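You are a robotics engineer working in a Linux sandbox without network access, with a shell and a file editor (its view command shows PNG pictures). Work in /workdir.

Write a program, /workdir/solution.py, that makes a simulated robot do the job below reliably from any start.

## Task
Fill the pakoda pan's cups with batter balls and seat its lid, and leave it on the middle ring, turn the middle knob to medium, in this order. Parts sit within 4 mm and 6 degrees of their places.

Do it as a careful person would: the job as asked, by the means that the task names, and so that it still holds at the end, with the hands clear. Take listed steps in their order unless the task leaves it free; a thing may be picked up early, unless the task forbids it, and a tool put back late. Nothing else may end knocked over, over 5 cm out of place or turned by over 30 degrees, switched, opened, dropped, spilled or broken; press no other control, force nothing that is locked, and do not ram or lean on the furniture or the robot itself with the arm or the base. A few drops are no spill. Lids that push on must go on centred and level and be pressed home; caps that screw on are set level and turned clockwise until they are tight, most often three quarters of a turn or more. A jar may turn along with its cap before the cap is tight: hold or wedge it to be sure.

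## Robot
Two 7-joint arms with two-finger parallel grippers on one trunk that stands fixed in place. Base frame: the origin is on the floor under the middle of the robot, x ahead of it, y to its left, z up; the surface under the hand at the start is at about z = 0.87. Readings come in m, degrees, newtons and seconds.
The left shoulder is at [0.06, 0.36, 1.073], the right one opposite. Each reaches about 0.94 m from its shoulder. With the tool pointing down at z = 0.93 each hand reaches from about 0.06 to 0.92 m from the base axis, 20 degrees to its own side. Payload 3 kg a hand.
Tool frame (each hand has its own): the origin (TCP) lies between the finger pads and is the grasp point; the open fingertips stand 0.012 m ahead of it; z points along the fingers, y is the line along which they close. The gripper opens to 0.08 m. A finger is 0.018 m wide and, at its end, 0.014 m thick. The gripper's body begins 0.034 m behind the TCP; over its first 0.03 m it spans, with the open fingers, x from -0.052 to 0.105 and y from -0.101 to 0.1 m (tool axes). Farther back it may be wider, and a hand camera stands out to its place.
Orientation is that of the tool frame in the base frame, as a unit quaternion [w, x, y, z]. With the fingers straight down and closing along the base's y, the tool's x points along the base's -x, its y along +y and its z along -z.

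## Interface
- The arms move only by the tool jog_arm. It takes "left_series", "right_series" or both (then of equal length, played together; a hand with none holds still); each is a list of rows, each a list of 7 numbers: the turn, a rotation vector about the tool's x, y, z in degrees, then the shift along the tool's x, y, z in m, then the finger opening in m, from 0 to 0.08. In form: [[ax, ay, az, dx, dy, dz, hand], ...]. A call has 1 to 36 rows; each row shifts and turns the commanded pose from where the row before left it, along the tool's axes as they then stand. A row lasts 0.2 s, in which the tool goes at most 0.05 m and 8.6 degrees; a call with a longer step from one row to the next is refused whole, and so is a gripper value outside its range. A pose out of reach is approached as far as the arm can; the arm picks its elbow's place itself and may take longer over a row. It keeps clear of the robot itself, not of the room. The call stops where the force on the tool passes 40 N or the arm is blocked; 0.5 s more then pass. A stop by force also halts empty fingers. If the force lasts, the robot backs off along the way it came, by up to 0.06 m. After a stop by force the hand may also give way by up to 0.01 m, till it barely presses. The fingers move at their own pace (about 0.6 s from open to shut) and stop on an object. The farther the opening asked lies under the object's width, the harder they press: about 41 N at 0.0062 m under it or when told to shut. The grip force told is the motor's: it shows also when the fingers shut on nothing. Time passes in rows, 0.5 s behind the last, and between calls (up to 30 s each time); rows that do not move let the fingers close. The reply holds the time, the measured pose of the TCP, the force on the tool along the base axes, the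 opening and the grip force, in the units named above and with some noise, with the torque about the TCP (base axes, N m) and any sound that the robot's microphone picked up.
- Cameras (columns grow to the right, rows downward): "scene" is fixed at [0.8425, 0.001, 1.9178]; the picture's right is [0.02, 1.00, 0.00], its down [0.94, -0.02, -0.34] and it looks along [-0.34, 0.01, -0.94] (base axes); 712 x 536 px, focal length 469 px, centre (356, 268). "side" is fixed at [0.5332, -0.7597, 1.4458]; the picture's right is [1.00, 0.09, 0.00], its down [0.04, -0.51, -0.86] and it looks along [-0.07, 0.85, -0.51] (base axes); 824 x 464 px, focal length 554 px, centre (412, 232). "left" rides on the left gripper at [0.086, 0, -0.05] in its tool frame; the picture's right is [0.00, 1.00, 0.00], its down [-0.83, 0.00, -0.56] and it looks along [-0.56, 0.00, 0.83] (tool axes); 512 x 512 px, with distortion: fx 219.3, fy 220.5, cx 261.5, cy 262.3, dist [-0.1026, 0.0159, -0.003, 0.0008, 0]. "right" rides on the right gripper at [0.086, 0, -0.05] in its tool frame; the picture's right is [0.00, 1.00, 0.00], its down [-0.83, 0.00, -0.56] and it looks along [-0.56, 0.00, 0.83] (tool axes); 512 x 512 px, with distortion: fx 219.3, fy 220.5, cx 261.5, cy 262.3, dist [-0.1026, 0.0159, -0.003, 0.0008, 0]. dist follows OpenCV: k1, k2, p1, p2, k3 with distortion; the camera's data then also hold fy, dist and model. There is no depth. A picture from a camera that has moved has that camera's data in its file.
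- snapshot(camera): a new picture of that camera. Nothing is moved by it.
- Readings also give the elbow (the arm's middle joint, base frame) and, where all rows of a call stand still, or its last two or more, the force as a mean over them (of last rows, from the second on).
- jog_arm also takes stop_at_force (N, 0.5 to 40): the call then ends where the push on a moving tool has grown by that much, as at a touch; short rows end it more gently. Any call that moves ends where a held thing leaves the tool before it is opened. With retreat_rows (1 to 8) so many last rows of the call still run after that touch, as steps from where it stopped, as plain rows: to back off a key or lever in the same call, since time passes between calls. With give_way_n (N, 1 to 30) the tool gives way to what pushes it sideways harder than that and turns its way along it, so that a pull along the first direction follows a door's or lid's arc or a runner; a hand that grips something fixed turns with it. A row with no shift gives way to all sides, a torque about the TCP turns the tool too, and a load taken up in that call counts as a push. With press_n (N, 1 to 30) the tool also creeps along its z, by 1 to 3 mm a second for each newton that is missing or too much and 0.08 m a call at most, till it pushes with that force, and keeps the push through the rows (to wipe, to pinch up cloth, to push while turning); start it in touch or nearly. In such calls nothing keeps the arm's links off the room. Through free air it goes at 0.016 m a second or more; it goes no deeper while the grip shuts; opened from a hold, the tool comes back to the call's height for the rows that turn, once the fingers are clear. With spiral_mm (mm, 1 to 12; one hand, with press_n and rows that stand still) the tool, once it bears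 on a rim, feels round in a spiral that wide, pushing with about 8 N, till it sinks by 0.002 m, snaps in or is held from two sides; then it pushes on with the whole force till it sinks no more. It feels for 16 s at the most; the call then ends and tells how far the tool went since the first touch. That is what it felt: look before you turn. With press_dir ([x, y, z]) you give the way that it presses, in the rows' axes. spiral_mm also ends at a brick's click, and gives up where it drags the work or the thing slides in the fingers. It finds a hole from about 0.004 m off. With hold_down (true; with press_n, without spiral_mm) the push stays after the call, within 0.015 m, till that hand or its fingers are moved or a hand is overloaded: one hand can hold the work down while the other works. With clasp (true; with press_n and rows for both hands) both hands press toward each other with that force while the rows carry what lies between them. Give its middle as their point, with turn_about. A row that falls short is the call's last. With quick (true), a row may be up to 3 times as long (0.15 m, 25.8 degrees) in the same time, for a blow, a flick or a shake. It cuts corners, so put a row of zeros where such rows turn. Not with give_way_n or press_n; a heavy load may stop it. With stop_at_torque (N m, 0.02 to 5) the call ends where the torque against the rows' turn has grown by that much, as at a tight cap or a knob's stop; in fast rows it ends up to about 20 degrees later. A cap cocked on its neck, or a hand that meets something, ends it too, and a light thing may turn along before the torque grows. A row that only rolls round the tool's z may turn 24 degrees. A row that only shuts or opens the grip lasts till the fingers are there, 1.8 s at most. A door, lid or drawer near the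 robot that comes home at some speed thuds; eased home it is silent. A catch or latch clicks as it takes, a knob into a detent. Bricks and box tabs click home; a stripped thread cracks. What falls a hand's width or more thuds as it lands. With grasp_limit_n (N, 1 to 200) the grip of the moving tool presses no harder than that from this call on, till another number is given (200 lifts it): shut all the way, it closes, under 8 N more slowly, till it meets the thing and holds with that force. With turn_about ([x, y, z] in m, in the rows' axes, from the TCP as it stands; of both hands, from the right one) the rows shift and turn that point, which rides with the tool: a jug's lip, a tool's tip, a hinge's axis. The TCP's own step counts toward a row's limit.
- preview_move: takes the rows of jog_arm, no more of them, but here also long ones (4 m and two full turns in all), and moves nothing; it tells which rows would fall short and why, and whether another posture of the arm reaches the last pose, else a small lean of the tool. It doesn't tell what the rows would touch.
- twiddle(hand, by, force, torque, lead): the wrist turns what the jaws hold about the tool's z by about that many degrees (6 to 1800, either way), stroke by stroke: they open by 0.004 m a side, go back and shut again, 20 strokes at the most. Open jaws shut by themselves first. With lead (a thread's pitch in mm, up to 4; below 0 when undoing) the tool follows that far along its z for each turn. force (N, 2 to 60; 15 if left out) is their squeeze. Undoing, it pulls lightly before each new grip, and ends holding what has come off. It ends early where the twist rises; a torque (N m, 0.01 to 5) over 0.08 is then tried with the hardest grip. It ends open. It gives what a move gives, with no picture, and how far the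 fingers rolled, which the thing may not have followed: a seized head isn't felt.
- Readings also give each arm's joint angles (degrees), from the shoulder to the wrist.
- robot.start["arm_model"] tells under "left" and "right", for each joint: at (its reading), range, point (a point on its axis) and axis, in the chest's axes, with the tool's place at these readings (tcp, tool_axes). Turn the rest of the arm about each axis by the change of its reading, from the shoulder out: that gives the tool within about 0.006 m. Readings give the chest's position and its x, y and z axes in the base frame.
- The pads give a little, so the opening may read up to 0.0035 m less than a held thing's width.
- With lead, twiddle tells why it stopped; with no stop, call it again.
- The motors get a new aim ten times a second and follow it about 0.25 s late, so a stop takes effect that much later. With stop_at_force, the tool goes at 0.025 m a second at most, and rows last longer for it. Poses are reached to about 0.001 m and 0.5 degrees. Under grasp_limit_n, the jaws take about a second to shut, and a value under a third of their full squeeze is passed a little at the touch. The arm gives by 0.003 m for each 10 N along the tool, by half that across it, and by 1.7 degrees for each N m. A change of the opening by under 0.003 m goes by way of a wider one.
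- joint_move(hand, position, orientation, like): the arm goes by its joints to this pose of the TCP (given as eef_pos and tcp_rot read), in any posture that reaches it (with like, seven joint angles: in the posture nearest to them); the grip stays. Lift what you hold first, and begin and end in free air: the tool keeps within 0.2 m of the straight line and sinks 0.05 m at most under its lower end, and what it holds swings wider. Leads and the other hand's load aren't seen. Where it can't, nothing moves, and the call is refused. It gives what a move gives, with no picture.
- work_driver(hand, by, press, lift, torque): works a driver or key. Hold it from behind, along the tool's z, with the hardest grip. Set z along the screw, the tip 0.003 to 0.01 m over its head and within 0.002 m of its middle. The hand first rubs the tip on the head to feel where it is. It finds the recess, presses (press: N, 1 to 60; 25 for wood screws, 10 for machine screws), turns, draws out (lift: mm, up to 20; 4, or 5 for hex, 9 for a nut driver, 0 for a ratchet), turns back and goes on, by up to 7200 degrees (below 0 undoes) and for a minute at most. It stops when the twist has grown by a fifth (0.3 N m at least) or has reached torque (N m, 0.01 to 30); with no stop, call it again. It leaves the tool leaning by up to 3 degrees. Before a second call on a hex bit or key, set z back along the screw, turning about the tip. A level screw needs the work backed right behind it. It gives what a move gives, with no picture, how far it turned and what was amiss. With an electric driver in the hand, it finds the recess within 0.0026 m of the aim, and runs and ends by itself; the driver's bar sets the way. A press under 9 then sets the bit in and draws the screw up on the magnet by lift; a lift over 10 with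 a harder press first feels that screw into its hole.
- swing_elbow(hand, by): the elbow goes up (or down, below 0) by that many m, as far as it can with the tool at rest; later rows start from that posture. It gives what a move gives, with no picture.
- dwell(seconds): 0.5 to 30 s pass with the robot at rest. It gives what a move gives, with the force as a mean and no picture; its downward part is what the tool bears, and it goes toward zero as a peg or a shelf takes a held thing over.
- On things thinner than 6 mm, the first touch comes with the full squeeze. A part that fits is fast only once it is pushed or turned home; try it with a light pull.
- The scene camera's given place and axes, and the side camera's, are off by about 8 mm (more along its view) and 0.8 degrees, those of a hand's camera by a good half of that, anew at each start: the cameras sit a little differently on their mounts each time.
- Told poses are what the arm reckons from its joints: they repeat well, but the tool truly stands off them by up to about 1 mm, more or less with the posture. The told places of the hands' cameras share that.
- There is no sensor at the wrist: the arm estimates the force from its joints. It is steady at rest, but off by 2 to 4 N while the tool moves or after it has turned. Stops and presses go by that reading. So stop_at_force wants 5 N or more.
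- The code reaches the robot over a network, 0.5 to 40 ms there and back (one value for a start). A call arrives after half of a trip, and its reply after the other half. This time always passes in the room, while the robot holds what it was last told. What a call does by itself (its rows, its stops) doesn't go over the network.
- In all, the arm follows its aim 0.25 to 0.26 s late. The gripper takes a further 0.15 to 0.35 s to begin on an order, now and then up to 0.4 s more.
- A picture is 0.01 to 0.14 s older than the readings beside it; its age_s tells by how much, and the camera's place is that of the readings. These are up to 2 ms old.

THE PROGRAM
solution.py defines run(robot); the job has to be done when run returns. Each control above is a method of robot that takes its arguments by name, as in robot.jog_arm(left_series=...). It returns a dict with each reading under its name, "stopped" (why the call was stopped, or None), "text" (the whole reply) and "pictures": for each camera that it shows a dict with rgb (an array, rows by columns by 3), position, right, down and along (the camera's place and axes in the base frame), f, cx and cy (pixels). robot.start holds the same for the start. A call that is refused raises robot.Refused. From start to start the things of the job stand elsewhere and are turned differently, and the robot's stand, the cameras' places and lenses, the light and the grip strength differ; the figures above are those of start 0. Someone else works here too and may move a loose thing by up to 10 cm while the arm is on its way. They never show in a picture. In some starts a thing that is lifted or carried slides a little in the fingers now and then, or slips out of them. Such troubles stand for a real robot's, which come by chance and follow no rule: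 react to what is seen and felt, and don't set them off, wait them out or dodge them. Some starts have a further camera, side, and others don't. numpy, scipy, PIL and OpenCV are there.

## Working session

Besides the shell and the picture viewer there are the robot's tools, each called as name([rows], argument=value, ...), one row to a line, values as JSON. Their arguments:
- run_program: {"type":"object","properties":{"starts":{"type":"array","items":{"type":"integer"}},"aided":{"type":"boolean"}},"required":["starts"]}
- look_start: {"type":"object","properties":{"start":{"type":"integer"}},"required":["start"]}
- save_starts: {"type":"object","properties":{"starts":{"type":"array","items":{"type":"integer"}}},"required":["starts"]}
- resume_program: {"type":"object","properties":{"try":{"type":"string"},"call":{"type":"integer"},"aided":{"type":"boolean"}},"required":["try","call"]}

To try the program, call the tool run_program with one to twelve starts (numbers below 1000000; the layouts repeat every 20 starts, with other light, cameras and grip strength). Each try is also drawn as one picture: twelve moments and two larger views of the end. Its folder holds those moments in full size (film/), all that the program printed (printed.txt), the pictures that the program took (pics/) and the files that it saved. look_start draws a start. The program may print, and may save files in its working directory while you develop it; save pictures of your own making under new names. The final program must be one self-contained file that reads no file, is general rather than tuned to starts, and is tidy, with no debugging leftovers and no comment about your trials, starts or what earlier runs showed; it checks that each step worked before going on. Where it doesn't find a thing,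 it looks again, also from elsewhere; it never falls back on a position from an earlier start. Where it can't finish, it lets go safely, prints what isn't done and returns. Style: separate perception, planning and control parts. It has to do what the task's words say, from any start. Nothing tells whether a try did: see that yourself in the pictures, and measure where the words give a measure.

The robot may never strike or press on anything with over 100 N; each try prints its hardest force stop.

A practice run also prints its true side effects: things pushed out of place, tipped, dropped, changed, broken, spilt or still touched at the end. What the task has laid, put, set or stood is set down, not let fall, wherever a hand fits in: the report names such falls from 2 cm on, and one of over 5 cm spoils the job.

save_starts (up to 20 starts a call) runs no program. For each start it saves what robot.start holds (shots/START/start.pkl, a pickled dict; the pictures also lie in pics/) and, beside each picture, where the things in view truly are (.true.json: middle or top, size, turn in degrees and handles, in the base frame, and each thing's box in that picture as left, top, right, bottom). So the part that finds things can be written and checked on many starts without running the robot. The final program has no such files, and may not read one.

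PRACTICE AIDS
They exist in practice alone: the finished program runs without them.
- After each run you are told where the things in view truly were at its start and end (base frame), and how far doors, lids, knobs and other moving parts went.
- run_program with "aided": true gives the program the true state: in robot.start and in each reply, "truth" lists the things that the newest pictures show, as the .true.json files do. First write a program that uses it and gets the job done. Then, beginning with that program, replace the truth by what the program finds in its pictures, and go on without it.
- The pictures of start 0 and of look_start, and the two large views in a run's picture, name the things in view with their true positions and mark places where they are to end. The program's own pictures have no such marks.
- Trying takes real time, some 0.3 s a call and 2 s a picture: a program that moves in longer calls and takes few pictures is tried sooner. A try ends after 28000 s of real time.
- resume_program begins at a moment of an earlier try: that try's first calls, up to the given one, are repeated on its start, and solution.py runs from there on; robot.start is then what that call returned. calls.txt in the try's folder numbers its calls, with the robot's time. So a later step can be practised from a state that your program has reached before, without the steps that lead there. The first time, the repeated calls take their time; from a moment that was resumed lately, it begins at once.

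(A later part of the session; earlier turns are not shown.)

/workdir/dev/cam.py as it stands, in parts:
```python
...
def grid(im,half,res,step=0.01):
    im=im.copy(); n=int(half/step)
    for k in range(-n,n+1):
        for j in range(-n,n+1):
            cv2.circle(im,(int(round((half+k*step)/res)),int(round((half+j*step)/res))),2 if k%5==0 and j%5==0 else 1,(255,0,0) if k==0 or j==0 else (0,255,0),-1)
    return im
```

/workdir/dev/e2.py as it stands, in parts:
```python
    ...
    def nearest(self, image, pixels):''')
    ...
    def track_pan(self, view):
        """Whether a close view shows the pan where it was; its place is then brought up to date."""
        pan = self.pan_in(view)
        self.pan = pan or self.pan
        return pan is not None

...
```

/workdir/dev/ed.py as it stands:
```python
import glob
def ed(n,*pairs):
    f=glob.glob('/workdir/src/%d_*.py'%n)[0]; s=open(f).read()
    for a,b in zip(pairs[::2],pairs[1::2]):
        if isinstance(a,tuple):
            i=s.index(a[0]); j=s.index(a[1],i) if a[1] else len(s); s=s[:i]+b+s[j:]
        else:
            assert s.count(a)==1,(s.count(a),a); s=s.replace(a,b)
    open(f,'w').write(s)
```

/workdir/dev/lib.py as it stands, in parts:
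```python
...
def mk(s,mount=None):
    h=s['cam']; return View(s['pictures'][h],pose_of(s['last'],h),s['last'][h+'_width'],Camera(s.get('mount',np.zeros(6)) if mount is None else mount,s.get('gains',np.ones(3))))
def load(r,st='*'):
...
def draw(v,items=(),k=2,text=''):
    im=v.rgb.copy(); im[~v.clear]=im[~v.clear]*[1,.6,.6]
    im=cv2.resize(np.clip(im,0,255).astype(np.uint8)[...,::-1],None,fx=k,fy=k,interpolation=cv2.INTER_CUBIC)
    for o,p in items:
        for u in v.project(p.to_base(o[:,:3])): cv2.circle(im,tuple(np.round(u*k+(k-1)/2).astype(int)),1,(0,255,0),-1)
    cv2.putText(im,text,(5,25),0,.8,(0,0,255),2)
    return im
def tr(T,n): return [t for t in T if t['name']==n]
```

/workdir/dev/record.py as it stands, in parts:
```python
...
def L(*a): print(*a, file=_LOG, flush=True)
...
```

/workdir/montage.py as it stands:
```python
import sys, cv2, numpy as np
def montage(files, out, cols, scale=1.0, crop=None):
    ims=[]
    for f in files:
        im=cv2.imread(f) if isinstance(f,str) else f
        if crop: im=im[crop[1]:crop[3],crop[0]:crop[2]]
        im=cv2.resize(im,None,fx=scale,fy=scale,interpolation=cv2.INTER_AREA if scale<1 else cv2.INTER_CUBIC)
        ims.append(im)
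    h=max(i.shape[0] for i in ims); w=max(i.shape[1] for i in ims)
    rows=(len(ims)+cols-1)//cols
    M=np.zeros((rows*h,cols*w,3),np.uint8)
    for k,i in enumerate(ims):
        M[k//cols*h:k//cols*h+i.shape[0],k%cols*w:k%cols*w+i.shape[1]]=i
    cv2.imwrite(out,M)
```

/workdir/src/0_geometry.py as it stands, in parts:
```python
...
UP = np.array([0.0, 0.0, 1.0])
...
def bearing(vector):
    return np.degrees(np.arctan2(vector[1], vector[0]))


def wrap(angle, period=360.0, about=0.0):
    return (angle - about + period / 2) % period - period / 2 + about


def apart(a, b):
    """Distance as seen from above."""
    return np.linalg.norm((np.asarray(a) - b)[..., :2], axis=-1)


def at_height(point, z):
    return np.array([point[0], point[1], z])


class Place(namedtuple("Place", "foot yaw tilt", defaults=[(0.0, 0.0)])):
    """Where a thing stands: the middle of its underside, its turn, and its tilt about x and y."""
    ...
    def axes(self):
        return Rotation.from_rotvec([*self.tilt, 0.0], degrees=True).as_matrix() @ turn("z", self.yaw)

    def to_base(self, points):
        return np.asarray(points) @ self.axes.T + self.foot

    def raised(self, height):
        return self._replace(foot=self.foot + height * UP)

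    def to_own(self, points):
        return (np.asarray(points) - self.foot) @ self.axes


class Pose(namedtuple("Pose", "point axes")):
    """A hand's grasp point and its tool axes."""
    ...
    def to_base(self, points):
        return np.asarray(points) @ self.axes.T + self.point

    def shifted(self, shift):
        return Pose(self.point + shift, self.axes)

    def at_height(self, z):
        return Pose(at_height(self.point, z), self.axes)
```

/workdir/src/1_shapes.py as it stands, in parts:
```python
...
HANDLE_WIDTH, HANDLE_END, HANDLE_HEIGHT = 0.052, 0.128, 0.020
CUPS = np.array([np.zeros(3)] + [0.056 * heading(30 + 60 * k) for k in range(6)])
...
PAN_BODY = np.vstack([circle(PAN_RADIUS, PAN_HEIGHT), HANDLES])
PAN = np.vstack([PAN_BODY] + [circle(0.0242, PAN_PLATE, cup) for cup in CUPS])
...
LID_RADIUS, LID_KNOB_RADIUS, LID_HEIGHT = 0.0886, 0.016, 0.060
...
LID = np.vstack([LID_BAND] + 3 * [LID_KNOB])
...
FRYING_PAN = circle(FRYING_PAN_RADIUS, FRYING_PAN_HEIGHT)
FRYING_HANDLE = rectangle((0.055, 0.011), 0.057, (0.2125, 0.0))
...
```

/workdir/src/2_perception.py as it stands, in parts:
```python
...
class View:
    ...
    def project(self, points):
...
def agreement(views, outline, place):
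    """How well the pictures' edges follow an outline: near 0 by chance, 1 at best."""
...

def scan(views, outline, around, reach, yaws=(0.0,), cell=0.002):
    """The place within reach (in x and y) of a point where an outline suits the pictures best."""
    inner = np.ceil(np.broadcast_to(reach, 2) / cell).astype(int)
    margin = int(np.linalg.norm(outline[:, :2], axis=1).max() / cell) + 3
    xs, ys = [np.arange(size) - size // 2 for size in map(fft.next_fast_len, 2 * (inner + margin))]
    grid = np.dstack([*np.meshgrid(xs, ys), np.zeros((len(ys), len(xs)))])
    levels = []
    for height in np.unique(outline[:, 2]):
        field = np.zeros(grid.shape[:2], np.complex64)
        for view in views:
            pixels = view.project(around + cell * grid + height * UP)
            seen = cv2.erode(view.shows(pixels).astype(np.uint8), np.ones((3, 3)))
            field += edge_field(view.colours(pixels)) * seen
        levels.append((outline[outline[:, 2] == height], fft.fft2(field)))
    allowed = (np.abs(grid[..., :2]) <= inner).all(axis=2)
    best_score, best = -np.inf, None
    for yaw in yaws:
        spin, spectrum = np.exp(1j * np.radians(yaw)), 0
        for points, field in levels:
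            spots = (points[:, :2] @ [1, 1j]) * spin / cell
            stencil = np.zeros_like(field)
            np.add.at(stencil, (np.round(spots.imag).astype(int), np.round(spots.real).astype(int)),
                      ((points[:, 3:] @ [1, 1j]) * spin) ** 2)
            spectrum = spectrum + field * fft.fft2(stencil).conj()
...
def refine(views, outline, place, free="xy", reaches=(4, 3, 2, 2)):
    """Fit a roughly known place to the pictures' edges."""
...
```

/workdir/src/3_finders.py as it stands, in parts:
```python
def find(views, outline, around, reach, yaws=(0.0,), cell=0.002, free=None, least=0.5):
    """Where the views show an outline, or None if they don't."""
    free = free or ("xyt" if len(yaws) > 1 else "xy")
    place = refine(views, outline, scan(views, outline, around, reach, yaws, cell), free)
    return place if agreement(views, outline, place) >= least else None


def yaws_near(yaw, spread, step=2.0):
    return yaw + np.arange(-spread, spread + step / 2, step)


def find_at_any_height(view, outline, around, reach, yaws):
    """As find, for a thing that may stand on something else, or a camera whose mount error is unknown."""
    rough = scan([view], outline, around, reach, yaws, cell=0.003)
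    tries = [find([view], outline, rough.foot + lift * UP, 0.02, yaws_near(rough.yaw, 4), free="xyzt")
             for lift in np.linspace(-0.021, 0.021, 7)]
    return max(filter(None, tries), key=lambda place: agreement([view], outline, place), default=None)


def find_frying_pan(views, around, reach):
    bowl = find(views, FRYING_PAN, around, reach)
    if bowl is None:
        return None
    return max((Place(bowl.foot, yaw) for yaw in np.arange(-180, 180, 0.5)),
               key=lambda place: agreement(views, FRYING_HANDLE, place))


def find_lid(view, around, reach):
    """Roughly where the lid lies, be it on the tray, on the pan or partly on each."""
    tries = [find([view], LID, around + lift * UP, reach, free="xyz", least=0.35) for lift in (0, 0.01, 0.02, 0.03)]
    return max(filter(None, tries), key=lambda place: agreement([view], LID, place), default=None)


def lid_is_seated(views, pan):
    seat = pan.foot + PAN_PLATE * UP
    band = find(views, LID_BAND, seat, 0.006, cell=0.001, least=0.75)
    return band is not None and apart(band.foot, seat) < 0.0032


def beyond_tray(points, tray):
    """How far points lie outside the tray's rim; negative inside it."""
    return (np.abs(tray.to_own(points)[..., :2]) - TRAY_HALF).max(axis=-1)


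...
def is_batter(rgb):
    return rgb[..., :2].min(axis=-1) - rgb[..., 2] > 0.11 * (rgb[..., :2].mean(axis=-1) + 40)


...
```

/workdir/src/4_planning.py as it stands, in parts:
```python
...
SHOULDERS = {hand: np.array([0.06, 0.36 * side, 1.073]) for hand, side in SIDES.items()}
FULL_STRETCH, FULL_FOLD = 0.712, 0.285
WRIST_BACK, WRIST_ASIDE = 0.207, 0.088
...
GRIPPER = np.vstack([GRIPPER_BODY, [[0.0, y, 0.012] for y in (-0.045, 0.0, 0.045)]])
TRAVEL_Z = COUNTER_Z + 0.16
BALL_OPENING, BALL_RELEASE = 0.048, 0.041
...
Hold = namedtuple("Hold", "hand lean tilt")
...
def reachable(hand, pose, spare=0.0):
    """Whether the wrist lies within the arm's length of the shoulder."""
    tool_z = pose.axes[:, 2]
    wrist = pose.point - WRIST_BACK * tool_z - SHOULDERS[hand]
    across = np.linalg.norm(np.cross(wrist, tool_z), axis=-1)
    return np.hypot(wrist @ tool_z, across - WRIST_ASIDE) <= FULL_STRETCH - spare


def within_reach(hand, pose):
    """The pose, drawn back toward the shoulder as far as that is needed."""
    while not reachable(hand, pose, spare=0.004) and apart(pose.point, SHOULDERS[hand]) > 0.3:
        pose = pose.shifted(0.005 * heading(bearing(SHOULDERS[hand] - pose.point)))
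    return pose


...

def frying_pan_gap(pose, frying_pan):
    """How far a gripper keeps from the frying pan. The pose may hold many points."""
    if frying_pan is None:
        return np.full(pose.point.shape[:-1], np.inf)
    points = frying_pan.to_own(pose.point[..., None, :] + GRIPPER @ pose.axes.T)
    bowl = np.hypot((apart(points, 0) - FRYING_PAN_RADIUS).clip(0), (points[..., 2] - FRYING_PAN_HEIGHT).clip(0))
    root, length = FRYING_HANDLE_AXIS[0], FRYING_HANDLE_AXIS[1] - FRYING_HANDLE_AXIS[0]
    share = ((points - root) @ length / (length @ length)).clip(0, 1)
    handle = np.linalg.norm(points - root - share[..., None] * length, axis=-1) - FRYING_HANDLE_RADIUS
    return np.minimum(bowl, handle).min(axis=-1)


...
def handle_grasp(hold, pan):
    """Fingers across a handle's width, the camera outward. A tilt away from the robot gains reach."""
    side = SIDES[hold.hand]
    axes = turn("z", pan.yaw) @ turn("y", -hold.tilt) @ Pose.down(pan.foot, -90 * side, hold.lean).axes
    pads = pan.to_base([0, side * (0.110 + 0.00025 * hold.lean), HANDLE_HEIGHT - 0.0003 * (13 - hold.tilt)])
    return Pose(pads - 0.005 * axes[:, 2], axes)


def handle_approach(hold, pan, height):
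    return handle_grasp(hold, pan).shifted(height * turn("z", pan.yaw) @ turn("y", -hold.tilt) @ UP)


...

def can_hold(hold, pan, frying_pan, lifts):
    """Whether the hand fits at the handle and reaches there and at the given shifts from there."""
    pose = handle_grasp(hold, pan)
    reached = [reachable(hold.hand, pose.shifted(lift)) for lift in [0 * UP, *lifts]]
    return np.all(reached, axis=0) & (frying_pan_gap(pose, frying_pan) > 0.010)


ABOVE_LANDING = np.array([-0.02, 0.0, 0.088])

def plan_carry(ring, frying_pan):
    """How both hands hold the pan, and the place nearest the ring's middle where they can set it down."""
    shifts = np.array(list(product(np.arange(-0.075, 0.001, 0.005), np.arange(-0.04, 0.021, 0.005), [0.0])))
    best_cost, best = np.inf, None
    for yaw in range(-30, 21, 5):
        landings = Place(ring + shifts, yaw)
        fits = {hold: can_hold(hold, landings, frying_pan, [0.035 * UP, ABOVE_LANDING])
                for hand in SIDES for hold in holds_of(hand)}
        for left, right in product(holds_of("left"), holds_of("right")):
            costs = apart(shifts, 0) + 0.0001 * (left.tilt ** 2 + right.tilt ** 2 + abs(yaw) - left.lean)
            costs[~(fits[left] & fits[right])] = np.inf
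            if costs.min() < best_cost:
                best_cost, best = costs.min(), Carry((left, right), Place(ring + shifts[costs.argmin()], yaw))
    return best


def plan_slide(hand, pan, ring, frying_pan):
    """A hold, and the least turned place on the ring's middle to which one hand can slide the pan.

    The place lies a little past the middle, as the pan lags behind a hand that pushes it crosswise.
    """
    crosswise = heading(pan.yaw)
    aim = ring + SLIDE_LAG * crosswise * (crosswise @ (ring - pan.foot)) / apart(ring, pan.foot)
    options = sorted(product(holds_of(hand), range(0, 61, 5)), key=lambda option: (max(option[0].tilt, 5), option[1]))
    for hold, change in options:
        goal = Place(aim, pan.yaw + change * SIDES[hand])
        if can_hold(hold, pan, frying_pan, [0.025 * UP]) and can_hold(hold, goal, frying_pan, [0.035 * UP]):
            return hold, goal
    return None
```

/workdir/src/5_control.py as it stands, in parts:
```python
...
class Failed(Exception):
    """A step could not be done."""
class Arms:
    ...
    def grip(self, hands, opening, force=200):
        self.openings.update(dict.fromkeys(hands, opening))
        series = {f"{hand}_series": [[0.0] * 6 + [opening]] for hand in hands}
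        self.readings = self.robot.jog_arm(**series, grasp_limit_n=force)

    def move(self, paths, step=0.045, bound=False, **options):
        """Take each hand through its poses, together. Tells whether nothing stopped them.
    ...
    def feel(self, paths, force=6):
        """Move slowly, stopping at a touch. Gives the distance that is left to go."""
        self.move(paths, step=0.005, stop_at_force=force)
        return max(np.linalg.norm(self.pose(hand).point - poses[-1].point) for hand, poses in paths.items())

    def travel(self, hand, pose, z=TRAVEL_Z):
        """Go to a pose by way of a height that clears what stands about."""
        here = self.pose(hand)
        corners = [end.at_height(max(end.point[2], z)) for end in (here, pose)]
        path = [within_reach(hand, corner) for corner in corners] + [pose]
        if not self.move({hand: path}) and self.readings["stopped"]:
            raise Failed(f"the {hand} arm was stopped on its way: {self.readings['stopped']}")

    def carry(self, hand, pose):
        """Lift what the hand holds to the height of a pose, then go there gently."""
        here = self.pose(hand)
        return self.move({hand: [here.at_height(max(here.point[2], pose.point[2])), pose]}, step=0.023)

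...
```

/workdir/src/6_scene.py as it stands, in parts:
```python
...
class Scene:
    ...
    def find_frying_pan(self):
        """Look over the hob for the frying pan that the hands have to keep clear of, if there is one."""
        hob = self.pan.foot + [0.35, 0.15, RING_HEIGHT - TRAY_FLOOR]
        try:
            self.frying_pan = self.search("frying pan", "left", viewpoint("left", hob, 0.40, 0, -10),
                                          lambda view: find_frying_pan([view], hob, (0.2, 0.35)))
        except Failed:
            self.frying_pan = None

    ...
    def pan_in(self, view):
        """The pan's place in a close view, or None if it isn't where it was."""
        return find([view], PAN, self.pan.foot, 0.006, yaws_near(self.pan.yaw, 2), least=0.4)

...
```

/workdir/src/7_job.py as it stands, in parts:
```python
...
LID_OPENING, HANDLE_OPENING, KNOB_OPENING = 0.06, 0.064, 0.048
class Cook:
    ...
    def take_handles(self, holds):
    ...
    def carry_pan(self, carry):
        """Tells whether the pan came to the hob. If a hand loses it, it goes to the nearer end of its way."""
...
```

```bash
cd /workdir && cat > dev/lg.sh <<'E'
#!/bin/bash
# lg.sh run start from to [width]
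awk -v a=$3 -v b=$4 '$1+0==a&&$0!~/^ /{p=1} $1+0==b&&$0!~/^ /{exit} p' /workdir/runs/0$1_start$2/log.txt | sed 's/move_pan\///; s/fill_cups\///; s/seat_lid\///; s/(.ring[^)]*), //' | cut -c1-${5:-150}
E
chmod +x dev/lg.sh; dev/lg.sh 17 9 96 115; cd dev; cat > t27.py <<'E'
from lib import *
S=load(17,9); prev=[]
for i,s in enumerate(S):
    if s['n']<94: continue
    cur=[(t['centre'],t['tilt']) for t in tr(s['truth'],'batter ball')]
    d=[c for c in cur if c not in prev]; prev=cur
    if d: print(i,s['n'],d)
montage([draw(mk(S[i]),text=str(i)) for i in (31,33,34,35)],'/workdir/v/a.png',2,0.55)
for st in (15,12,16):
    S=load(17,st); s=S[-1]; p=tr(s['truth'],'pakoda pan')[0]; seats=Place(np.array(p['centre']),p['yaw']+90).to_base(CUPS)
    print(st,[(round(1000*apart(seats,t['centre']).min(),1),t['tilt']) for t in tr(s['truth'],'batter ball')])
E
python3 t27.py
```

```text
96 177.2 pick_ball/grip right 1 [0.4023, -0.3662, 0.8919] F [0.3, 0.5, -1.6] w 0.0324 7.9
FAULT ('place_ball/carry', 6, 'r', 1)
97 186.3 place_ball/carry right 24 [0.3554, 0.063, 0.9392] F [1.2, 0.9, -0.4] w 0.0 16.7
  !! 97 place_ball/carry {'stopped': 'the held thing left the tool (self-made)'}
98 190.3 find_empty_cups/find_pan/travel right 17 [0.4035, 0.0293, 1.0224] F [2.1, 0.8, 0.2] w 0.0 16.6
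99 PIC 31 find_empty_cups/find_pan
    refine PAN [0.3573 0.0127 0.8736] 1.2 [0.89] err [ 1.3 -1.3 -0.4] yaw -89.0 tilt 0
    empty_cups [5, 6]
100 193.1 find_loose_balls/travel right 11 [0.3936, -0.236, 1.1291] F [3.3, -1.2, -3.4] w 0.0 16.9
101 PIC 32 find_loose_balls
102 195.9 pick_ball/travel right 8 [0.3517, -0.3641, 1.0266] F [3.0, 1.6, -1.3] w 0.0478 0.1
103 PIC 33 pick_ball
104 200.3 pick_ball right 18 [0.2902, -0.389, 0.9517] F [-0.1, -0.4, 1.0] w 0.0478 0.0
105 PIC 34 pick_ball
    triangulate_ball [ 0.29   -0.3891  0.8816] err [ 1.  -1.1 -2.4] yaw -105.0 tilt 0
106 204.0 pick_ball/feel right 15 [0.29, -0.3881, 0.8929] F [-0.1, 0.1, -2.2] w 0.0478 0.1
107 205.9 pick_ball/grip right 1 [0.2899, -0.3881, 0.893] F [-0.4, 0.1, -1.5] w 0.0326 8.1
108 211.4 place_ball/carry right 25 [0.3554, 0.0626, 0.9396] F [-0.3, -1.0, -1.9] w 0.0209 0.0
  !! 108 place_ball/carry {'stopped': 'stopped in row 25 (right hand): the held thing left the tool; the commanded pose is now the measured one', 'sto
109 215.3 find_empty_cups/find_pan/travel right 17 [0.4027, 0.0293, 1.0222] F [1.1, 1.3, -1.1] w 0.0 0.1
110 PIC 35 find_empty_cups/find_pan
    refine PAN [0.3573 0.0137 0.8736] 1.3 [0.9] err [ 1.3 -1.3 -0.4] yaw -89.0 tilt 0
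    empty_cups [6]
111 218.1 find_loose_balls/travel right 11 [0.393, -0.2364, 1.1301] F [1.3, -0.5, -2.9] w 0.0 0.1
112 PIC 36 find_loose_balls
113 220.2 find_loose_balls/travel right 7 [0.3935, -0.1158, 1.1598] F [2.0, 1.0, -1.8] w 0.0 0.0
114 PIC 37 find_loose_balls
30 94 [([0.355, 0.013, 0.893], 0), ([0.404, 0.045, 0.893], 0), ([0.356, 0.069, 0.893], 0), ([0.308, 0.04, 0.893], 0), ([0.289, -0.388, 0.884], 0), ([0.402, -0.366, 0.884], 0), ([0.31, -0.016, 0.893], 0)]
31 99 [([0.349, 0.047, 0.911], 44)]
35 110 [([0.355, 0.014, 0.893], 0), ([0.404, 0.046, 0.893], 0), ([0.359, 0.075, 0.893], 0), ([0.308, 0.041, 0.893], 0), ([0.353, -0.04, 0.89], 135), ([0.355, 0.051, 0.909], 45), ([0.309, -0.015, 0.893], 0)]
15 [(np.float64(1.4), 0), (np.float64(2.1), 0), (np.float64(6.0), 0), (np.float64(2.2), 0), (np.float64(6.1), 0), (np.float64(5.7), 0), (np.float64(2.9), 0)]
12 [(np.float64(2.9), 0), (np.float64(2.0), 0), (np.float64(5.1), 0), (np.float64(2.5), 0), (np.float64(4.3), 0), (np.float64(4.9), 7), (np.float64(2.7), 0)]
16 [(np.float64(2.2), 0), (np.float64(2.9), 0), (np.float64(1.4), 0), (np.float64(1.0), 0), (np.float64(2.1), 0), (np.float64(2.2), 0), (np.float64(1.1), 0)]
```

View /workdir/v/a.png

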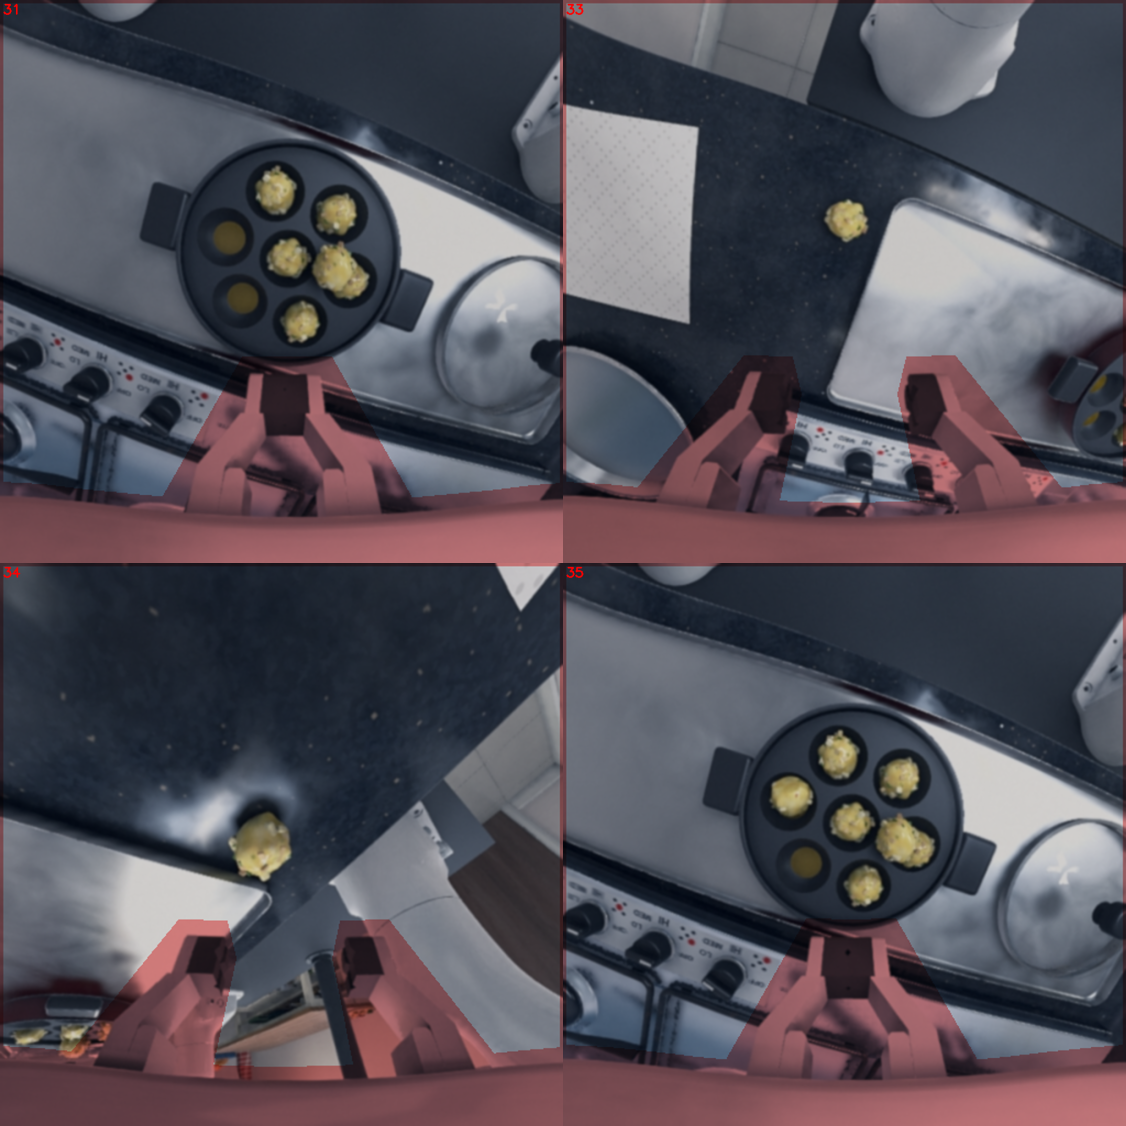

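```bash
cd /workdir && dev/lg.sh 17 4 136 146 170 | grep -v travel; cd dev; cat > t28.py <<'E'
from lib import *
S=load(17,4); L=[s for s in S if s['n']>135][:3]; ims=[]
for s in L: ims.append(draw(mk(s),text=str(s['n'])))
print(tr(L[0]['truth'],'glass lid'))
montage(ims[1:],'/workdir/v/a.png',2,0.6)
for st in range(20):
    T=json.load(open(glob.glob('/workdir/shots/%d/pics/*scene*.true.json'%st)[0])); T=T if isinstance(T,list) else T.get('things',T)
    ring=np.array(tr(T,'middle ring')[0]['top'])
E
python3 t28.py; grep -h "plan_carry" ../runs/01[45]_*/log.txt | sed 's/Carry(holds=(//; s/Hold(hand=//g; s/Place(foot=array//; s/, tilt=(0.0, 0.0)))//; s/plan_carry//' | sort -u | cut -c1-130; grep -h find_frying_pan\ P ../runs/015_start16/log.txt
```

```text
137 PIC 42 find_lid
    refine LID [0.4531 0.2049 0.8739] 0.0 [0.49] err [ 0.1  0.9 -0.1] yaw -90.0 tilt 11
    refine LID [0.4509 0.1928 0.8862] 0.0 [0.53] err [ -2.1 -11.2  12.2] yaw -90.0 tilt 11
    refine LID [0.453  0.1943 0.8934] 0.0 [0.59] err [ 0.  -9.7 19.4] yaw -90.0 tilt 11
    refine LID [0.456  0.201  0.9009] 0.0 [0.58] err [ 3.  -3.  26.9] yaw -90.0 tilt 11
139 PIC 43 find_lid
    refine LID [0.4488 0.0331 0.8748] 0.0 [0.41] err [  -4.2 -170.9    0.8] yaw -90.0 tilt 11
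    refine LID [0.4517 0.0394 0.8847] 0.0 [0.53] err [  -1.3 -164.6   10.7] yaw -90.0 tilt 11
    refine LID [0.4497 0.0448 0.8921] 0.0 [0.48] err [  -3.3 -159.2   18.1] yaw -90.0 tilt 11
    refine LID [0.4514 0.0639 0.9054] 0.0 [0.55] err [  -1.6 -140.1   31.4] yaw -90.0 tilt 11
141 PIC 44 find_lid
    refine LID [0.4535 0.2078 0.8727] 0.0 [0.66] err [ 0.5  3.8 -1.3] yaw -90.0 tilt 11
    refine LID [0.4548 0.0587 0.8892] 0.0 [0.63] err [   1.8 -145.3   15.2] yaw -90.0 tilt 11
    refine LID [0.4542 0.0557 0.8964] 0.0 [0.66] err [   1.2 -148.3   22.4] yaw -90.0 tilt 11
    refine LID [0.451  0.0556 0.9042] 0.0 [0.73] err [  -2.  -148.4   30.2] yaw -90.0 tilt 11
143 PIC 45 find_lid
    refine_by_contrast LID [0.4399 0.056  0.9073] 0.0 [0.35, 0.27] err [ -13.1 -148.    33.3] yaw -90.0 tilt 11 est [ -1.3 -12.8]
145 PIC 46 find_lid
    refine LID [0.4537 0.2089 0.871 ] 0.0 [0.61] err [ 0.7  4.9 -3. ] yaw -90.0 tilt 11
    refine LID [0.449  0.0523 0.8934] 0.0 [0.69] err [  -4.  -151.7   19.4] yaw -90.0 tilt 11
    refine LID [0.4533 0.0577 0.8946] 0.0 [0.71] err [   0.3 -146.3   20.6] yaw -90.0 tilt 11
    refine LID [0.4522 0.0548 0.9061] 0.0 [0.77] err [  -0.8 -149.2   32.1] yaw -90.0 tilt 11
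[{'name': 'glass lid', 'centre': [0.453, 0.204, 0.92], 'size': [0.177, 0.177, 0.06], 'yaw': -90.0, 'tilt': 11, 'foot_top_z': [0.874, 0.966]}]
     'left', lean=-10, tilt=13), 'right', lean=20, tilt=0)), landing=([0.8451, 0.0296, 0.9157]), yaw=-10
     'left', lean=-10, tilt=13), 'right', lean=20, tilt=0)), landing=([0.8478, 0.0374, 0.9159]), yaw=-10
     'left', lean=-10, tilt=13), 'right', lean=20, tilt=0)), landing=([0.8488, 0.0384, 0.9156]), yaw=-10
     'left', lean=-10, tilt=13), 'right', lean=20, tilt=5)), landing=([ 0.8297, -0.0462,  0.9154]), yaw=5
     'left', lean=-10, tilt=13), 'right', lean=20, tilt=5)), landing=([ 0.833 , -0.036 ,  0.9152]), yaw=5
     'left', lean=-10, tilt=5), 'right', lean=20, tilt=5)), landing=([0.8319, 0.0541, 0.916 ]), yaw=0
     'left', lean=-10, tilt=5), 'right', lean=20, tilt=5)), landing=([0.8373, 0.0995, 0.9157]), yaw=-5
     'left', lean=-10, tilt=5), 'right', lean=20, tilt=5)), landing=([0.8386, 0.099 , 0.9158]), yaw=-5
     'left', lean=-10, tilt=5), 'right', lean=20, tilt=5)), landing=([0.8387, 0.0978, 0.9163]), yaw=-5
     'left', lean=-10, tilt=5), 'right', lean=20, tilt=9)), landing=([0.8429, 0.103 , 0.916 ]), yaw=-5
     'left', lean=-10, tilt=5), 'right', lean=20, tilt=9)), landing=([0.8432, 0.1058, 0.9154]), yaw=-5
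     'left', lean=-10, tilt=9), 'right', lean=20, tilt=0)), landing=([0.8332, 0.0051, 0.9163]), yaw=0
     'left', lean=-10, tilt=9), 'right', lean=20, tilt=5)), landing=([0.8475, 0.0939, 0.9153]), yaw=-10
     'left', lean=0, tilt=0), 'right', lean=20, tilt=0)), landing=([0.7918, 0.054 , 0.9154]), yaw=0
     'left', lean=0, tilt=0), 'right', lean=20, tilt=0)), landing=([0.793 , 0.0555, 0.9156]), yaw=0
     'left', lean=0, tilt=0), 'right', lean=20, tilt=0)), landing=([0.794 , 0.1526, 0.9159]), yaw=-5
     'left', lean=0, tilt=0), 'right', lean=20, tilt=0)), landing=([0.7942, 0.1049, 0.9156]), yaw=0
     'left', lean=0, tilt=0), 'right', lean=20, tilt=0)), landing=([0.7943, 0.0021, 0.9157]), yaw=0
    find_frying_pan Place(foot=array([0.687 , 0.3481, 0.915 ]), yaw=np.float64(-113.5), tilt=(0.0, 0.0))
    find_frying_pan Place(foot=array([0.6849, 0.349 , 0.9156]), yaw=np.float64(-113.0), tilt=(0.0, 0.0))
```

View /workdir/v/a.png

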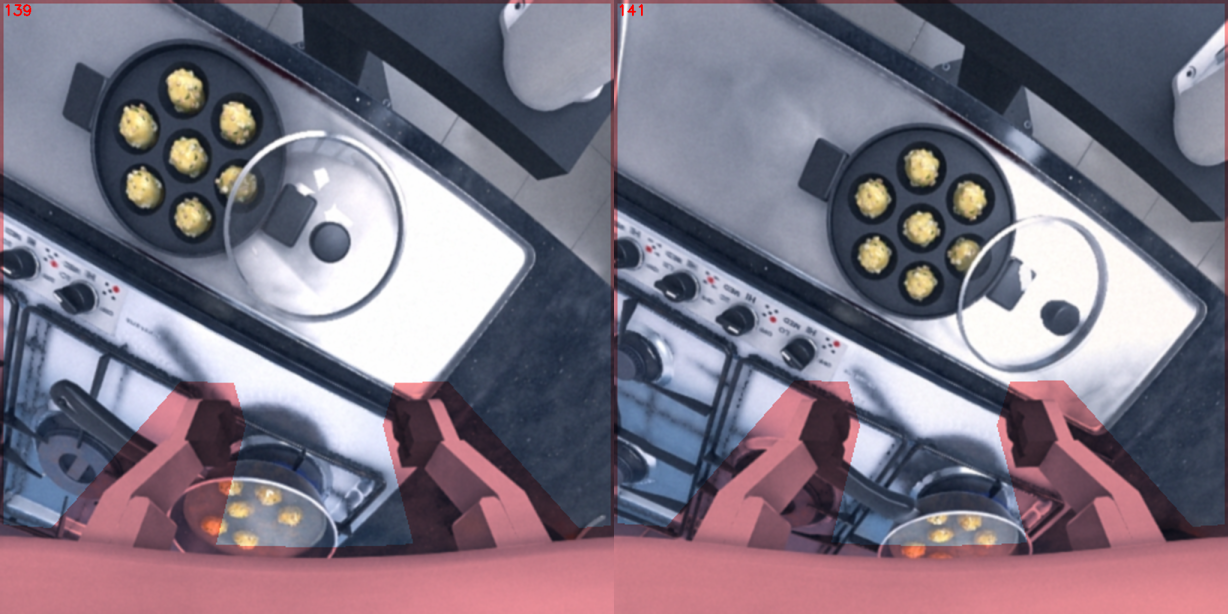

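```bash
cd /workdir/dev && cat > e3.py <<'E'
from ed import ed
ed(2,'''def scan(views, outline, around, reach, yaws=(0.0,), cell=0.002):
    """The place within reach (in x and y) of a point where an outline suits the pictures best."""''',
'''def scan(views, outline, around, reach, yaws=(0.0,), cell=0.002, possible=lambda feet: True):
    """The possible place within reach (in x and y) of a point where an outline suits the pictures best."""''',
'''    allowed = (np.abs(grid[..., :2]) <= inner).all(axis=2)
''','''    allowed = (np.abs(grid[..., :2]) <= inner).all(axis=2) & possible(around + cell * grid)
''')
ed(3,('def find_lid(view','def lid_is_seated'),'''def find_lid(view, around, reach):
    """Roughly where the lid lies, be it on the tray, on the pan or partly on each.

    The filled pan has much the same outline, but batter where the lid has its knob.
    """
    batter = ndimage.uniform_filter(is_batter(view.balanced).astype(float), 15) > 0.2

    def knob_fits(feet):
        return ~view.nearest(batter, view.project(feet + LID_HEIGHT * UP))

    tries = [refine([view], LID, scan([view], LID, around + lift * UP, reach, possible=knob_fits), "xyz")
             for lift in (0, 0.01, 0.02, 0.03)]
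    return best_fit(view, LID, [lid for lid in tries if knob_fits(lid.foot) and agreement([view], LID, lid) > 0.35])


''','''    return max(filter(None, tries), key=lambda place: agreement([view], outline, place), default=None)
''','''    return best_fit(view, outline, filter(None, tries))
''','''def yaws_near(''','''def best_fit(view, outline, places):
    return max(places, key=lambda place: agreement([view], outline, place), default=None)


def yaws_near(''',('def find_frying_pan(views','def find_lid'),'''def find_frying_pan(view, around, reach):
    bowl = find([view], FRYING_PAN, around, reach)
    return bowl and best_fit(view, FRYING_HANDLE, [Place(bowl.foot, yaw) for yaw in np.arange(-180, 180, 0.5)])


''')
ed(6,'find_frying_pan([view], hob','find_frying_pan(view, hob')
ed(4,('def frying_pan_gap','    bowl = np.hypot'),'''def frying_pan_gap(pose, frying_pan, shape=GRIPPER):
    """How far a gripper, or another shape, keeps from the frying pan. The pose may hold many points."""
    if frying_pan is None:
        return np.full(pose.point.shape[:-1], np.inf)
    points = frying_pan.to_own(pose.point[..., None, :] + shape @ pose.axes.T)
''',('def can_hold','def plan_carry'),'''def can_hold(hold, pan, frying_pan, lift=0.0):
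    """Whether the hand fits at the handle, and reaches it and a little higher."""
    pose = handle_grasp(hold, pan)
    unfolded = apart(pose.point - WRIST_BACK * pose.axes[:, 2], SHOULDERS[hold.hand]) > FULL_FOLD
    reached = reachable(hold.hand, pose) & reachable(hold.hand, pose.shifted(lift * UP))
    return unfolded & reached & (frying_pan_gap(pose, frying_pan) > 0.010)


''','[0.035 * UP, ABOVE_LANDING])','0.05)','[0.025 * UP])','0.025)','[0.035 * UP])','0.035)',
'''def plan_slide(''','''def plan_route(carry, start, frying_pan):
    """Places that take the pan along the tray, then low over the hob and round the frying pan's handle."""
    def clear(places):
        pan_gap = frying_pan_gap(Pose(places.foot, places.axes), frying_pan, PAN_SHAPE)
        return (pan_gap > 0.025).all() and all(can_hold(hold, places, frying_pan).all() for hold in carry.holds)

    detours = product(np.arange(0.02, 0.12, 0.005), np.arange(0, 0.25, 0.02), np.arange(0.02, 0.15, 0.03))
    for lift, aside, short in sorted(detours, key=lambda detour: detour[0] + 0.15 * detour[1] - 0.01 * detour[2]):
        corner = carry.landing.foot + [-short, -aside, lift]
        feet = [np.r_[start.foot[0], corner[1:]], corner, carry.landing.foot + lift * UP]
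        if all(clear(Place(np.linspace(a, b, 40), carry.landing.yaw)) for a, b in zip(feet, feet[1:])):
            return [start.raised(0.012), *(Place(foot, carry.landing.yaw) for foot in feet), carry.landing.raised(0.01)]
    return None


def plan_slide(''','''def handle_approach(''','''def held_pan(hold, pose):
    """The place of a level pan whose handle is in a hand at this pose."""
    def grasp(yaw):
        return handle_grasp(hold, Place(np.zeros(3), yaw))

    yaw = wrap(bearing(pose.axes[:, 1]) - bearing(grasp(0).axes[:, 1]))
    return Place(pose.point - grasp(yaw).point, yaw)


def handle_approach(''','TRAVEL_Z = ','PAN_SHAPE = np.vstack([PAN_BODY[::3, :3], PAN_BODY[::3, :3] * [1, 1, 0], CUPS])\nTRAVEL_Z = ')
E
python3 e3.py; cat > t29.py <<'E'
from lib import *
for st in range(20):
    T=json.load(open(glob.glob('/workdir/shots/%d/pics/*scene*.true.json'%st)[0])); T=T if isinstance(T,list) else T.get('things',T)
    ring=np.array(tr(T,'middle ring')[0]['top']); p=Place(np.array(tr(T,'pakoda pan')[0]['centre'])-.014*UP,0.)
    fp=Place(ring+[-.108,.2445,-.001],-113.5)
    c=plan_carry(ring,fp); t=time.time(); r=plan_route(c,p,fp)
    print(st,ring[:2],[h[1:] for h in c.holds],(c.landing.foot-ring)[:2],c.landing.yaw,r and (r[2].foot-c.landing.foot), r and round(p.foot[1]-r[1].foot[1],3),'%.1fs'%(time.time()-t))
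E
python3 t29.py
```

```text
0 [0.844 0.104] [(-10, 5), (20, 5)] [-0.01  -0.005] -5 [-0.11 -0.16  0.02] 0.157 0.1s
1 [0.894 0.054] [(-10, 13), (20, 0)] [-0.055 -0.035] -10 [-0.08  -0.16   0.035] 0.208 0.4s
2 [0.844 0.104] [(-10, 5), (20, 5)] [-0.01  -0.005] -5 [-0.11 -0.16  0.02] 0.165 0.1s
3 [0.894 0.054] [(-10, 13), (20, 0)] [-0.055 -0.035] -10 [-0.08  -0.16   0.035] 0.256 0.5s
4 [0.894 0.054] [(-10, 13), (20, 0)] [-0.055 -0.035] -10 [-0.08  -0.16   0.035] 0.197 0.4s
5 [0.844 0.004] [(0, 5), (20, 5)] [-0.01  -0.005] 5 [-0.08  -0.16   0.025] 0.174 0.1s
6 [ 0.844 -0.046] [(0, 9), (20, 9)] [-0.005 -0.   ] 10 [-0.14  -0.18   0.035] 0.187 0.2s
7 [ 0.844 -0.046] [(0, 9), (20, 9)] [-0.005 -0.   ] 10 [-0.14  -0.18   0.035] 0.223 0.2s
8 [0.794 0.154] [(0, 0), (20, 0)] [ 0. -0.] -5 [-0.14  -0.18   0.025] 0.224 0.1s
9 [0.794 0.004] [(0, 0), (20, 0)] [ 0. -0.] 0 [-0.14  -0.16   0.025] 0.17 0.1s
10 [0.844 0.104] [(-10, 5), (20, 5)] [-0.01  -0.005] -5 [-0.11 -0.16  0.02] 0.174 0.1s
11 [0.794 0.054] [(0, 0), (20, 0)] [ 0. -0.] 0 [-0.14  -0.16   0.025] 0.186 0.2s
12 [0.894 0.054] [(-10, 13), (20, 0)] [-0.055 -0.035] -10 [-0.08  -0.16   0.035] 0.199 0.4s
13 [0.844 0.054] [(0, 5), (20, 5)] [-0.005 -0.01 ] 0 [-0.08  -0.16   0.025] 0.219 0.2s
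14 [ 0.844 -0.046] [(0, 9), (20, 9)] [-0.005 -0.   ] 10 [-0.14  -0.18   0.035] 0.187 0.3s
15 [0.794 0.104] [(0, 0), (20, 0)] [ 0. -0.] 0 [-0.14  -0.16   0.025] 0.201 0.1s
16 [0.794 0.104] [(0, 0), (20, 0)] [ 0. -0.] 0 [-0.14  -0.16   0.025] 0.215 0.1s
17 [0.844 0.104] [(-10, 5), (20, 5)] [-0.01  -0.005] -5 [-0.11 -0.16  0.02] 0.181 0.1s
18 [0.844 0.104] [(-10, 5), (20, 5)] [-0.01  -0.005] -5 [-0.11 -0.16  0.02] 0.165 0.1s
19 [0.894 0.104] [(0, 9), (20, 9)] [-0.04  -0.025] -5 [-0.05  -0.14   0.025] 0.182 0.1s
```

```bash
cd /workdir/dev && cat > e4.py <<'E'
from ed import ed
ed(4,'''can_hold(hold, landings, frying_pan, 0.05)
                for hand''','''can_hold(hold, landings, frying_pan, HANDLE_CLEAR) for hand''',
'can_hold(hold, goal, frying_pan, 0.035)','can_hold(hold, goal, frying_pan, HANDLE_CLEAR)',
'carry.landing.foot + lift * UP]','carry.landing.foot + min(lift, HANDLE_CLEAR) * UP]',
'SLIDE_LAG = 0.0022','HANDLE_CLEAR = 0.035\nSLIDE_LAG = 0.0022',
'''def nose_up(''','''def sunken_grasp(lost, firm, pan, droop):
    """The grasp of a handle that has swung down about the other one, which is still held."""
    hinge = handle_grasp(firm, pan)
    swing = Rotation.from_rotvec(droop * hinge.axes[:, 1], degrees=True)
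    point = hinge.point + swing.apply(handle_grasp(lost, pan).point - hinge.point)
    return Pose(point, handle_grasp(lost._replace(lean=np.clip(lost.lean + droop, lost.lean, 20)), pan).axes)


def nose_up(''')
ed(6,('    def pan_in(','    def loose_balls'),'''    def track_pan(self, view):
        """Whether a close view shows the pan where it was; its place is then brought up to date."""
        pan = find([view], PAN, self.pan.foot, 0.006, yaws_near(self.pan.yaw, 2), least=0.4)
        self.pan = pan or self.pan
        return pan is not None

''')
ed(7,('    def take_handles','    def square_pan'),'''    def take_handles(self, holds):
        arms, pan = self.arms, self.scene.pan
        for hold in reversed(holds):
            arms.openings[hold.hand] = HANDLE_OPENING
            arms.travel(hold.hand, within_reach(hold.hand, handle_approach(hold, pan, 0.075)))
        ways_down = {hold.hand: [handle_approach(hold, pan, HANDLE_CLEAR), handle_grasp(hold, pan)] for hold in holds}
        if arms.feel(ways_down, force=9) > 0.004:
            return False
        arms.grip([hold.hand for hold in holds], 0.0)
        if all(arms.holds(hold.hand, HANDLE_WIDTH, slack=0.004) for hold in holds):
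            return True
        self.leave_handles(holds)
        return False

    def leave_handles(self, holds):
        arms = self.arms
        arms.grip([hold.hand for hold in holds], HANDLE_OPENING)
        arms.move({hold.hand: [handle_approach(hold, held_pan(hold, arms.pose(hold.hand)), HANDLE_CLEAR)]
                   for hold in holds}, step=0.01)

    def firm_holds(self, holds):
        return [hold for hold in holds if self.arms.holds(hold.hand, HANDLE_WIDTH)]

    def lead_pan(self, holds, places, step):
        """Take the held pan through places, in legs short enough to keep the hands on its handles."""
        stops = []
        for start, end in zip([self.scene.pan, *places], places):
            shares = np.linspace(0, 1, 2 + int(abs(end.yaw - start.yaw) / 4))[1:]
            stops += [Place(start.foot + share * (end.foot - start.foot), start.yaw + share * (end.yaw - start.yaw))
                      for share in shares]
        paths = {hold.hand: [handle_grasp(hold, stop) for stop in stops] for hold in holds}
        arrived = self.arms.move(paths, step=step, bound=True)
        self.scene.pan = held_pan(holds[0], self.arms.aims[holds[0].hand])
        return arrived and len(self.firm_holds(holds)) == len(holds)

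''',('    def carry_pan','    def centre_pan'),'''    def carry_pan(self, carry):
        """Tells whether the pan came to the hob. If it slips over the tray, it is set down there."""
        arms, scene, holds = self.arms, self.scene, carry.holds
        start, route = scene.pan, plan_route(carry, scene.pan, scene.frying_pan)
        if route is None:
            raise Failed("the frying pan leaves no way to the middle ring")
        if not self.take_handles(holds):
            return False
        for _ in range(4):
            if self.lead_pan(holds, [stop for stop in route if stop.foot[0] > scene.pan.foot[0] - 0.005], step=0.012):
                self.lead_pan(holds, [carry.landing], step=0.002)
                self.leave_handles(holds)
                return True
            if scene.pan.foot[0] < start.foot[0] + 0.015 or not self.regain_handle(holds):
                break
        for hold in self.firm_holds(holds):
            scene.pan = held_pan(hold, arms.pose(hold.hand))
        scene.pan = scene.pan._replace(foot=at_height(scene.pan.foot, start.foot[2]))
        ways_down = {hold.hand: [handle_grasp(hold, scene.pan)] for hold in self.firm_holds(holds)}
        if ways_down:
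            arms.feel(ways_down, force=14)
        self.leave_handles(holds)
        return False

    def regain_handle(self, holds):
        """Feel for a handle that has slipped and sunk, take it again and lift the pan level."""
        arms, pan = self.arms, self.scene.pan
        if len(self.firm_holds(holds)) != 1:
            return False
        lost, firm = sorted(holds, key=self.firm_holds(holds).count)

        def arc(*droops):
            return {lost.hand: [sunken_grasp(lost, firm, pan, droop) for droop in droops]}

        arms.grip([lost.hand], 0.08)
        arms.move(arc(-8), step=0.01)
        arms.grip([lost.hand], 0.01)
        arms.feel(arc(0, 8, 16, 24))
        touch = min(np.arange(-8, 24, 0.25), key=lambda droop: abs(
            sunken_grasp(lost, firm, pan, droop).point[2] - arms.pose(lost.hand).point[2]))
        arms.move(arc(touch - 1.5), step=0.01)
        arms.grip([lost.hand], 0.08)
        arms.feel(arc(touch + 5.5), force=9)
        arms.grip([lost.hand], 0.0)
        return lost in self.firm_holds(holds) and arms.move(arc(touch / 2 + 2.75, 0), step=0.005)

''','elif self.take_handles(carry.holds) and self.carry_pan(carry):','elif self.carry_pan(carry):')
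E
python3 e4.py; cat > t29.py <<'E'
from lib import *
rng=np.random.default_rng(0); seen=set()
for st in range(20):
    T=json.load(open(glob.glob('/workdir/shots/%d/pics/*scene*.true.json'%st)[0])); T=T if isinstance(T,list) else T.get('things',T)
    ring0=np.array(tr(T,'middle ring')[0]['top']); p0=np.array(tr(T,'pakoda pan')[0]['centre'])-.014*UP
    out=[]
    for k in range(12):
        ring=ring0+rng.normal(0,.002,3)*[1,1,.3]; fp=Place(ring0+[-.108,.2445,-.001]+rng.normal(0,.003,3)*[1,1,.2],-113.5+rng.normal(0,1))
        p=Place(p0+[rng.uniform(-.02,.02),rng.uniform(-.1,.1),0],rng.uniform(-20,20))
        c=plan_carry(ring,fp); r=plan_route(c,p,fp)
        out.append(r and int(1000*(r[2].foot-c.landing.foot)[2]+.5))
    print(st,ring0[:2],[h[1:] for h in c.holds],(c.landing.foot-ring)[:2],c.landing.yaw,out)
L,R=Hold('left',0,0),Hold('right',20,0); P=Place(np.zeros(3),0.)
for a,b in((L,R),(R,L)): print([sunken_grasp(a,b,P,d).point for d in (-8,0,16)])
E
python3 t29.py
```

```text
0 [0.844 0.104] [(-10, 5), (20, 9)] [ 0. -0.] -5 [20, 20, 20, 20, 20, 20, 20, 20, 20, 20, 20, 70]
1 [0.894 0.054] [(0, 13), (20, 5)] [-0.035 -0.02 ] -5 [20, 40, 25, 35, 35, 30, 35, 30, 35, 35, 40, 25]
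2 [0.844 0.104] [(-10, 5), (20, 5)] [-0.01  -0.005] -5 [20, 20, 20, 20, 25, 20, 20, 20, 20, 20, 20, 20]
3 [0.894 0.054] [(-10, 13), (20, 0)] [-0.045 -0.01 ] -10 [25, 20, 20, 35, 25, 25, 30, 35, 30, 30, 35, 40]
4 [0.894 0.054] [(0, 13), (20, 5)] [-0.035 -0.015] -5 [25, 20, 25, 20, 35, 40, 35, 35, 35, 35, 20, 25]
5 [0.844 0.004] [(0, 5), (20, 5)] [-0.01 -0.  ] 5 [25, 25, 30, 25, 30, 25, 25, 25, 25, 25, 30, 25]
6 [ 0.844 -0.046] [(0, 9), (20, 9)] [ 0. -0.] 10 [35, 35, 45, 40, 35, 40, 25, 40, 35, 30, 40, 35]
7 [ 0.844 -0.046] [(-10, 13), (20, 0)] [-0.03  -0.015] 0 [40, 40, 25, 35, 35, 35, 35, 30, 30, 35, 30, 35]
8 [0.794 0.154] [(0, 0), (20, 0)] [ 0. -0.] -5 [25, 25, 20, 25, 25, 25, 25, 25, 25, 25, 25, 25]
9 [0.794 0.004] [(0, 0), (20, 0)] [ 0. -0.] 0 [25, 20, 25, 25, 25, 25, 25, 20, 25, 25, 25, 25]
10 [0.844 0.104] [(-10, 5), (20, 5)] [-0.005 -0.005] -5 [20, 20, 20, 20, 20, 20, 20, 20, 20, 20, 20, 20]
11 [0.794 0.054] [(0, 0), (20, 0)] [ 0. -0.] 0 [95, 95, 25, 95, 20, 25, 20, 95, 95, 95, 25, 95]
12 [0.894 0.054] [(-10, 13), (20, 0)] [-0.05 -0.02] -10 [35, 20, 35, 25, 25, 30, 35, 35, 30, 35, 35, 35]
13 [0.844 0.054] [(0, 5), (20, 5)] [-0.005 -0.005] 0 [25, 25, 20, 20, 25, 25, 25, 20, 20, 20, 20, 25]
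14 [ 0.844 -0.046] [(-10, 13), (20, 0)] [-0.015 -0.005] 5 [40, 40, 30, 40, 35, 35, 40, 35, 40, 40, 35, 35]
15 [0.794 0.104] [(0, 0), (20, 0)] [ 0. -0.] 0 [20, 20, 25, 25, 20, 25, 25, 25, 25, 25, 25, 25]
16 [0.794 0.104] [(0, 0), (20, 0)] [ 0. -0.] 0 [20, 25, 25, 25, 25, 25, 25, 25, 25, 25, 25, 25]
17 [0.844 0.104] [(-10, 5), (20, 5)] [-0.005 -0.005] -5 [20, 20, 20, 20, 20, 20, 20, 20, 20, 25, 20, 20]
18 [0.844 0.104] [(-10, 5), (20, 5)] [-0.01  -0.005] -5 [20, 20, 25, 20, 20, 20, 20, 20, 20, 20, 20, 20]
19 [0.894 0.104] [(-10, 13), (20, 5)] [-0.035 -0.025] -10 [20, 20, 25, 20, 20, 25, 20, 20, 25, 20, 20, 20]
[array([-0.    ,  0.1078,  0.0526]), array([0.    , 0.11  , 0.0211]), array([-0.    ,  0.1013, -0.0414])]
[array([-0.    , -0.1145,  0.0524]), array([-0.    , -0.1167,  0.0208]), array([-0.    , -0.1078, -0.0417])]
```

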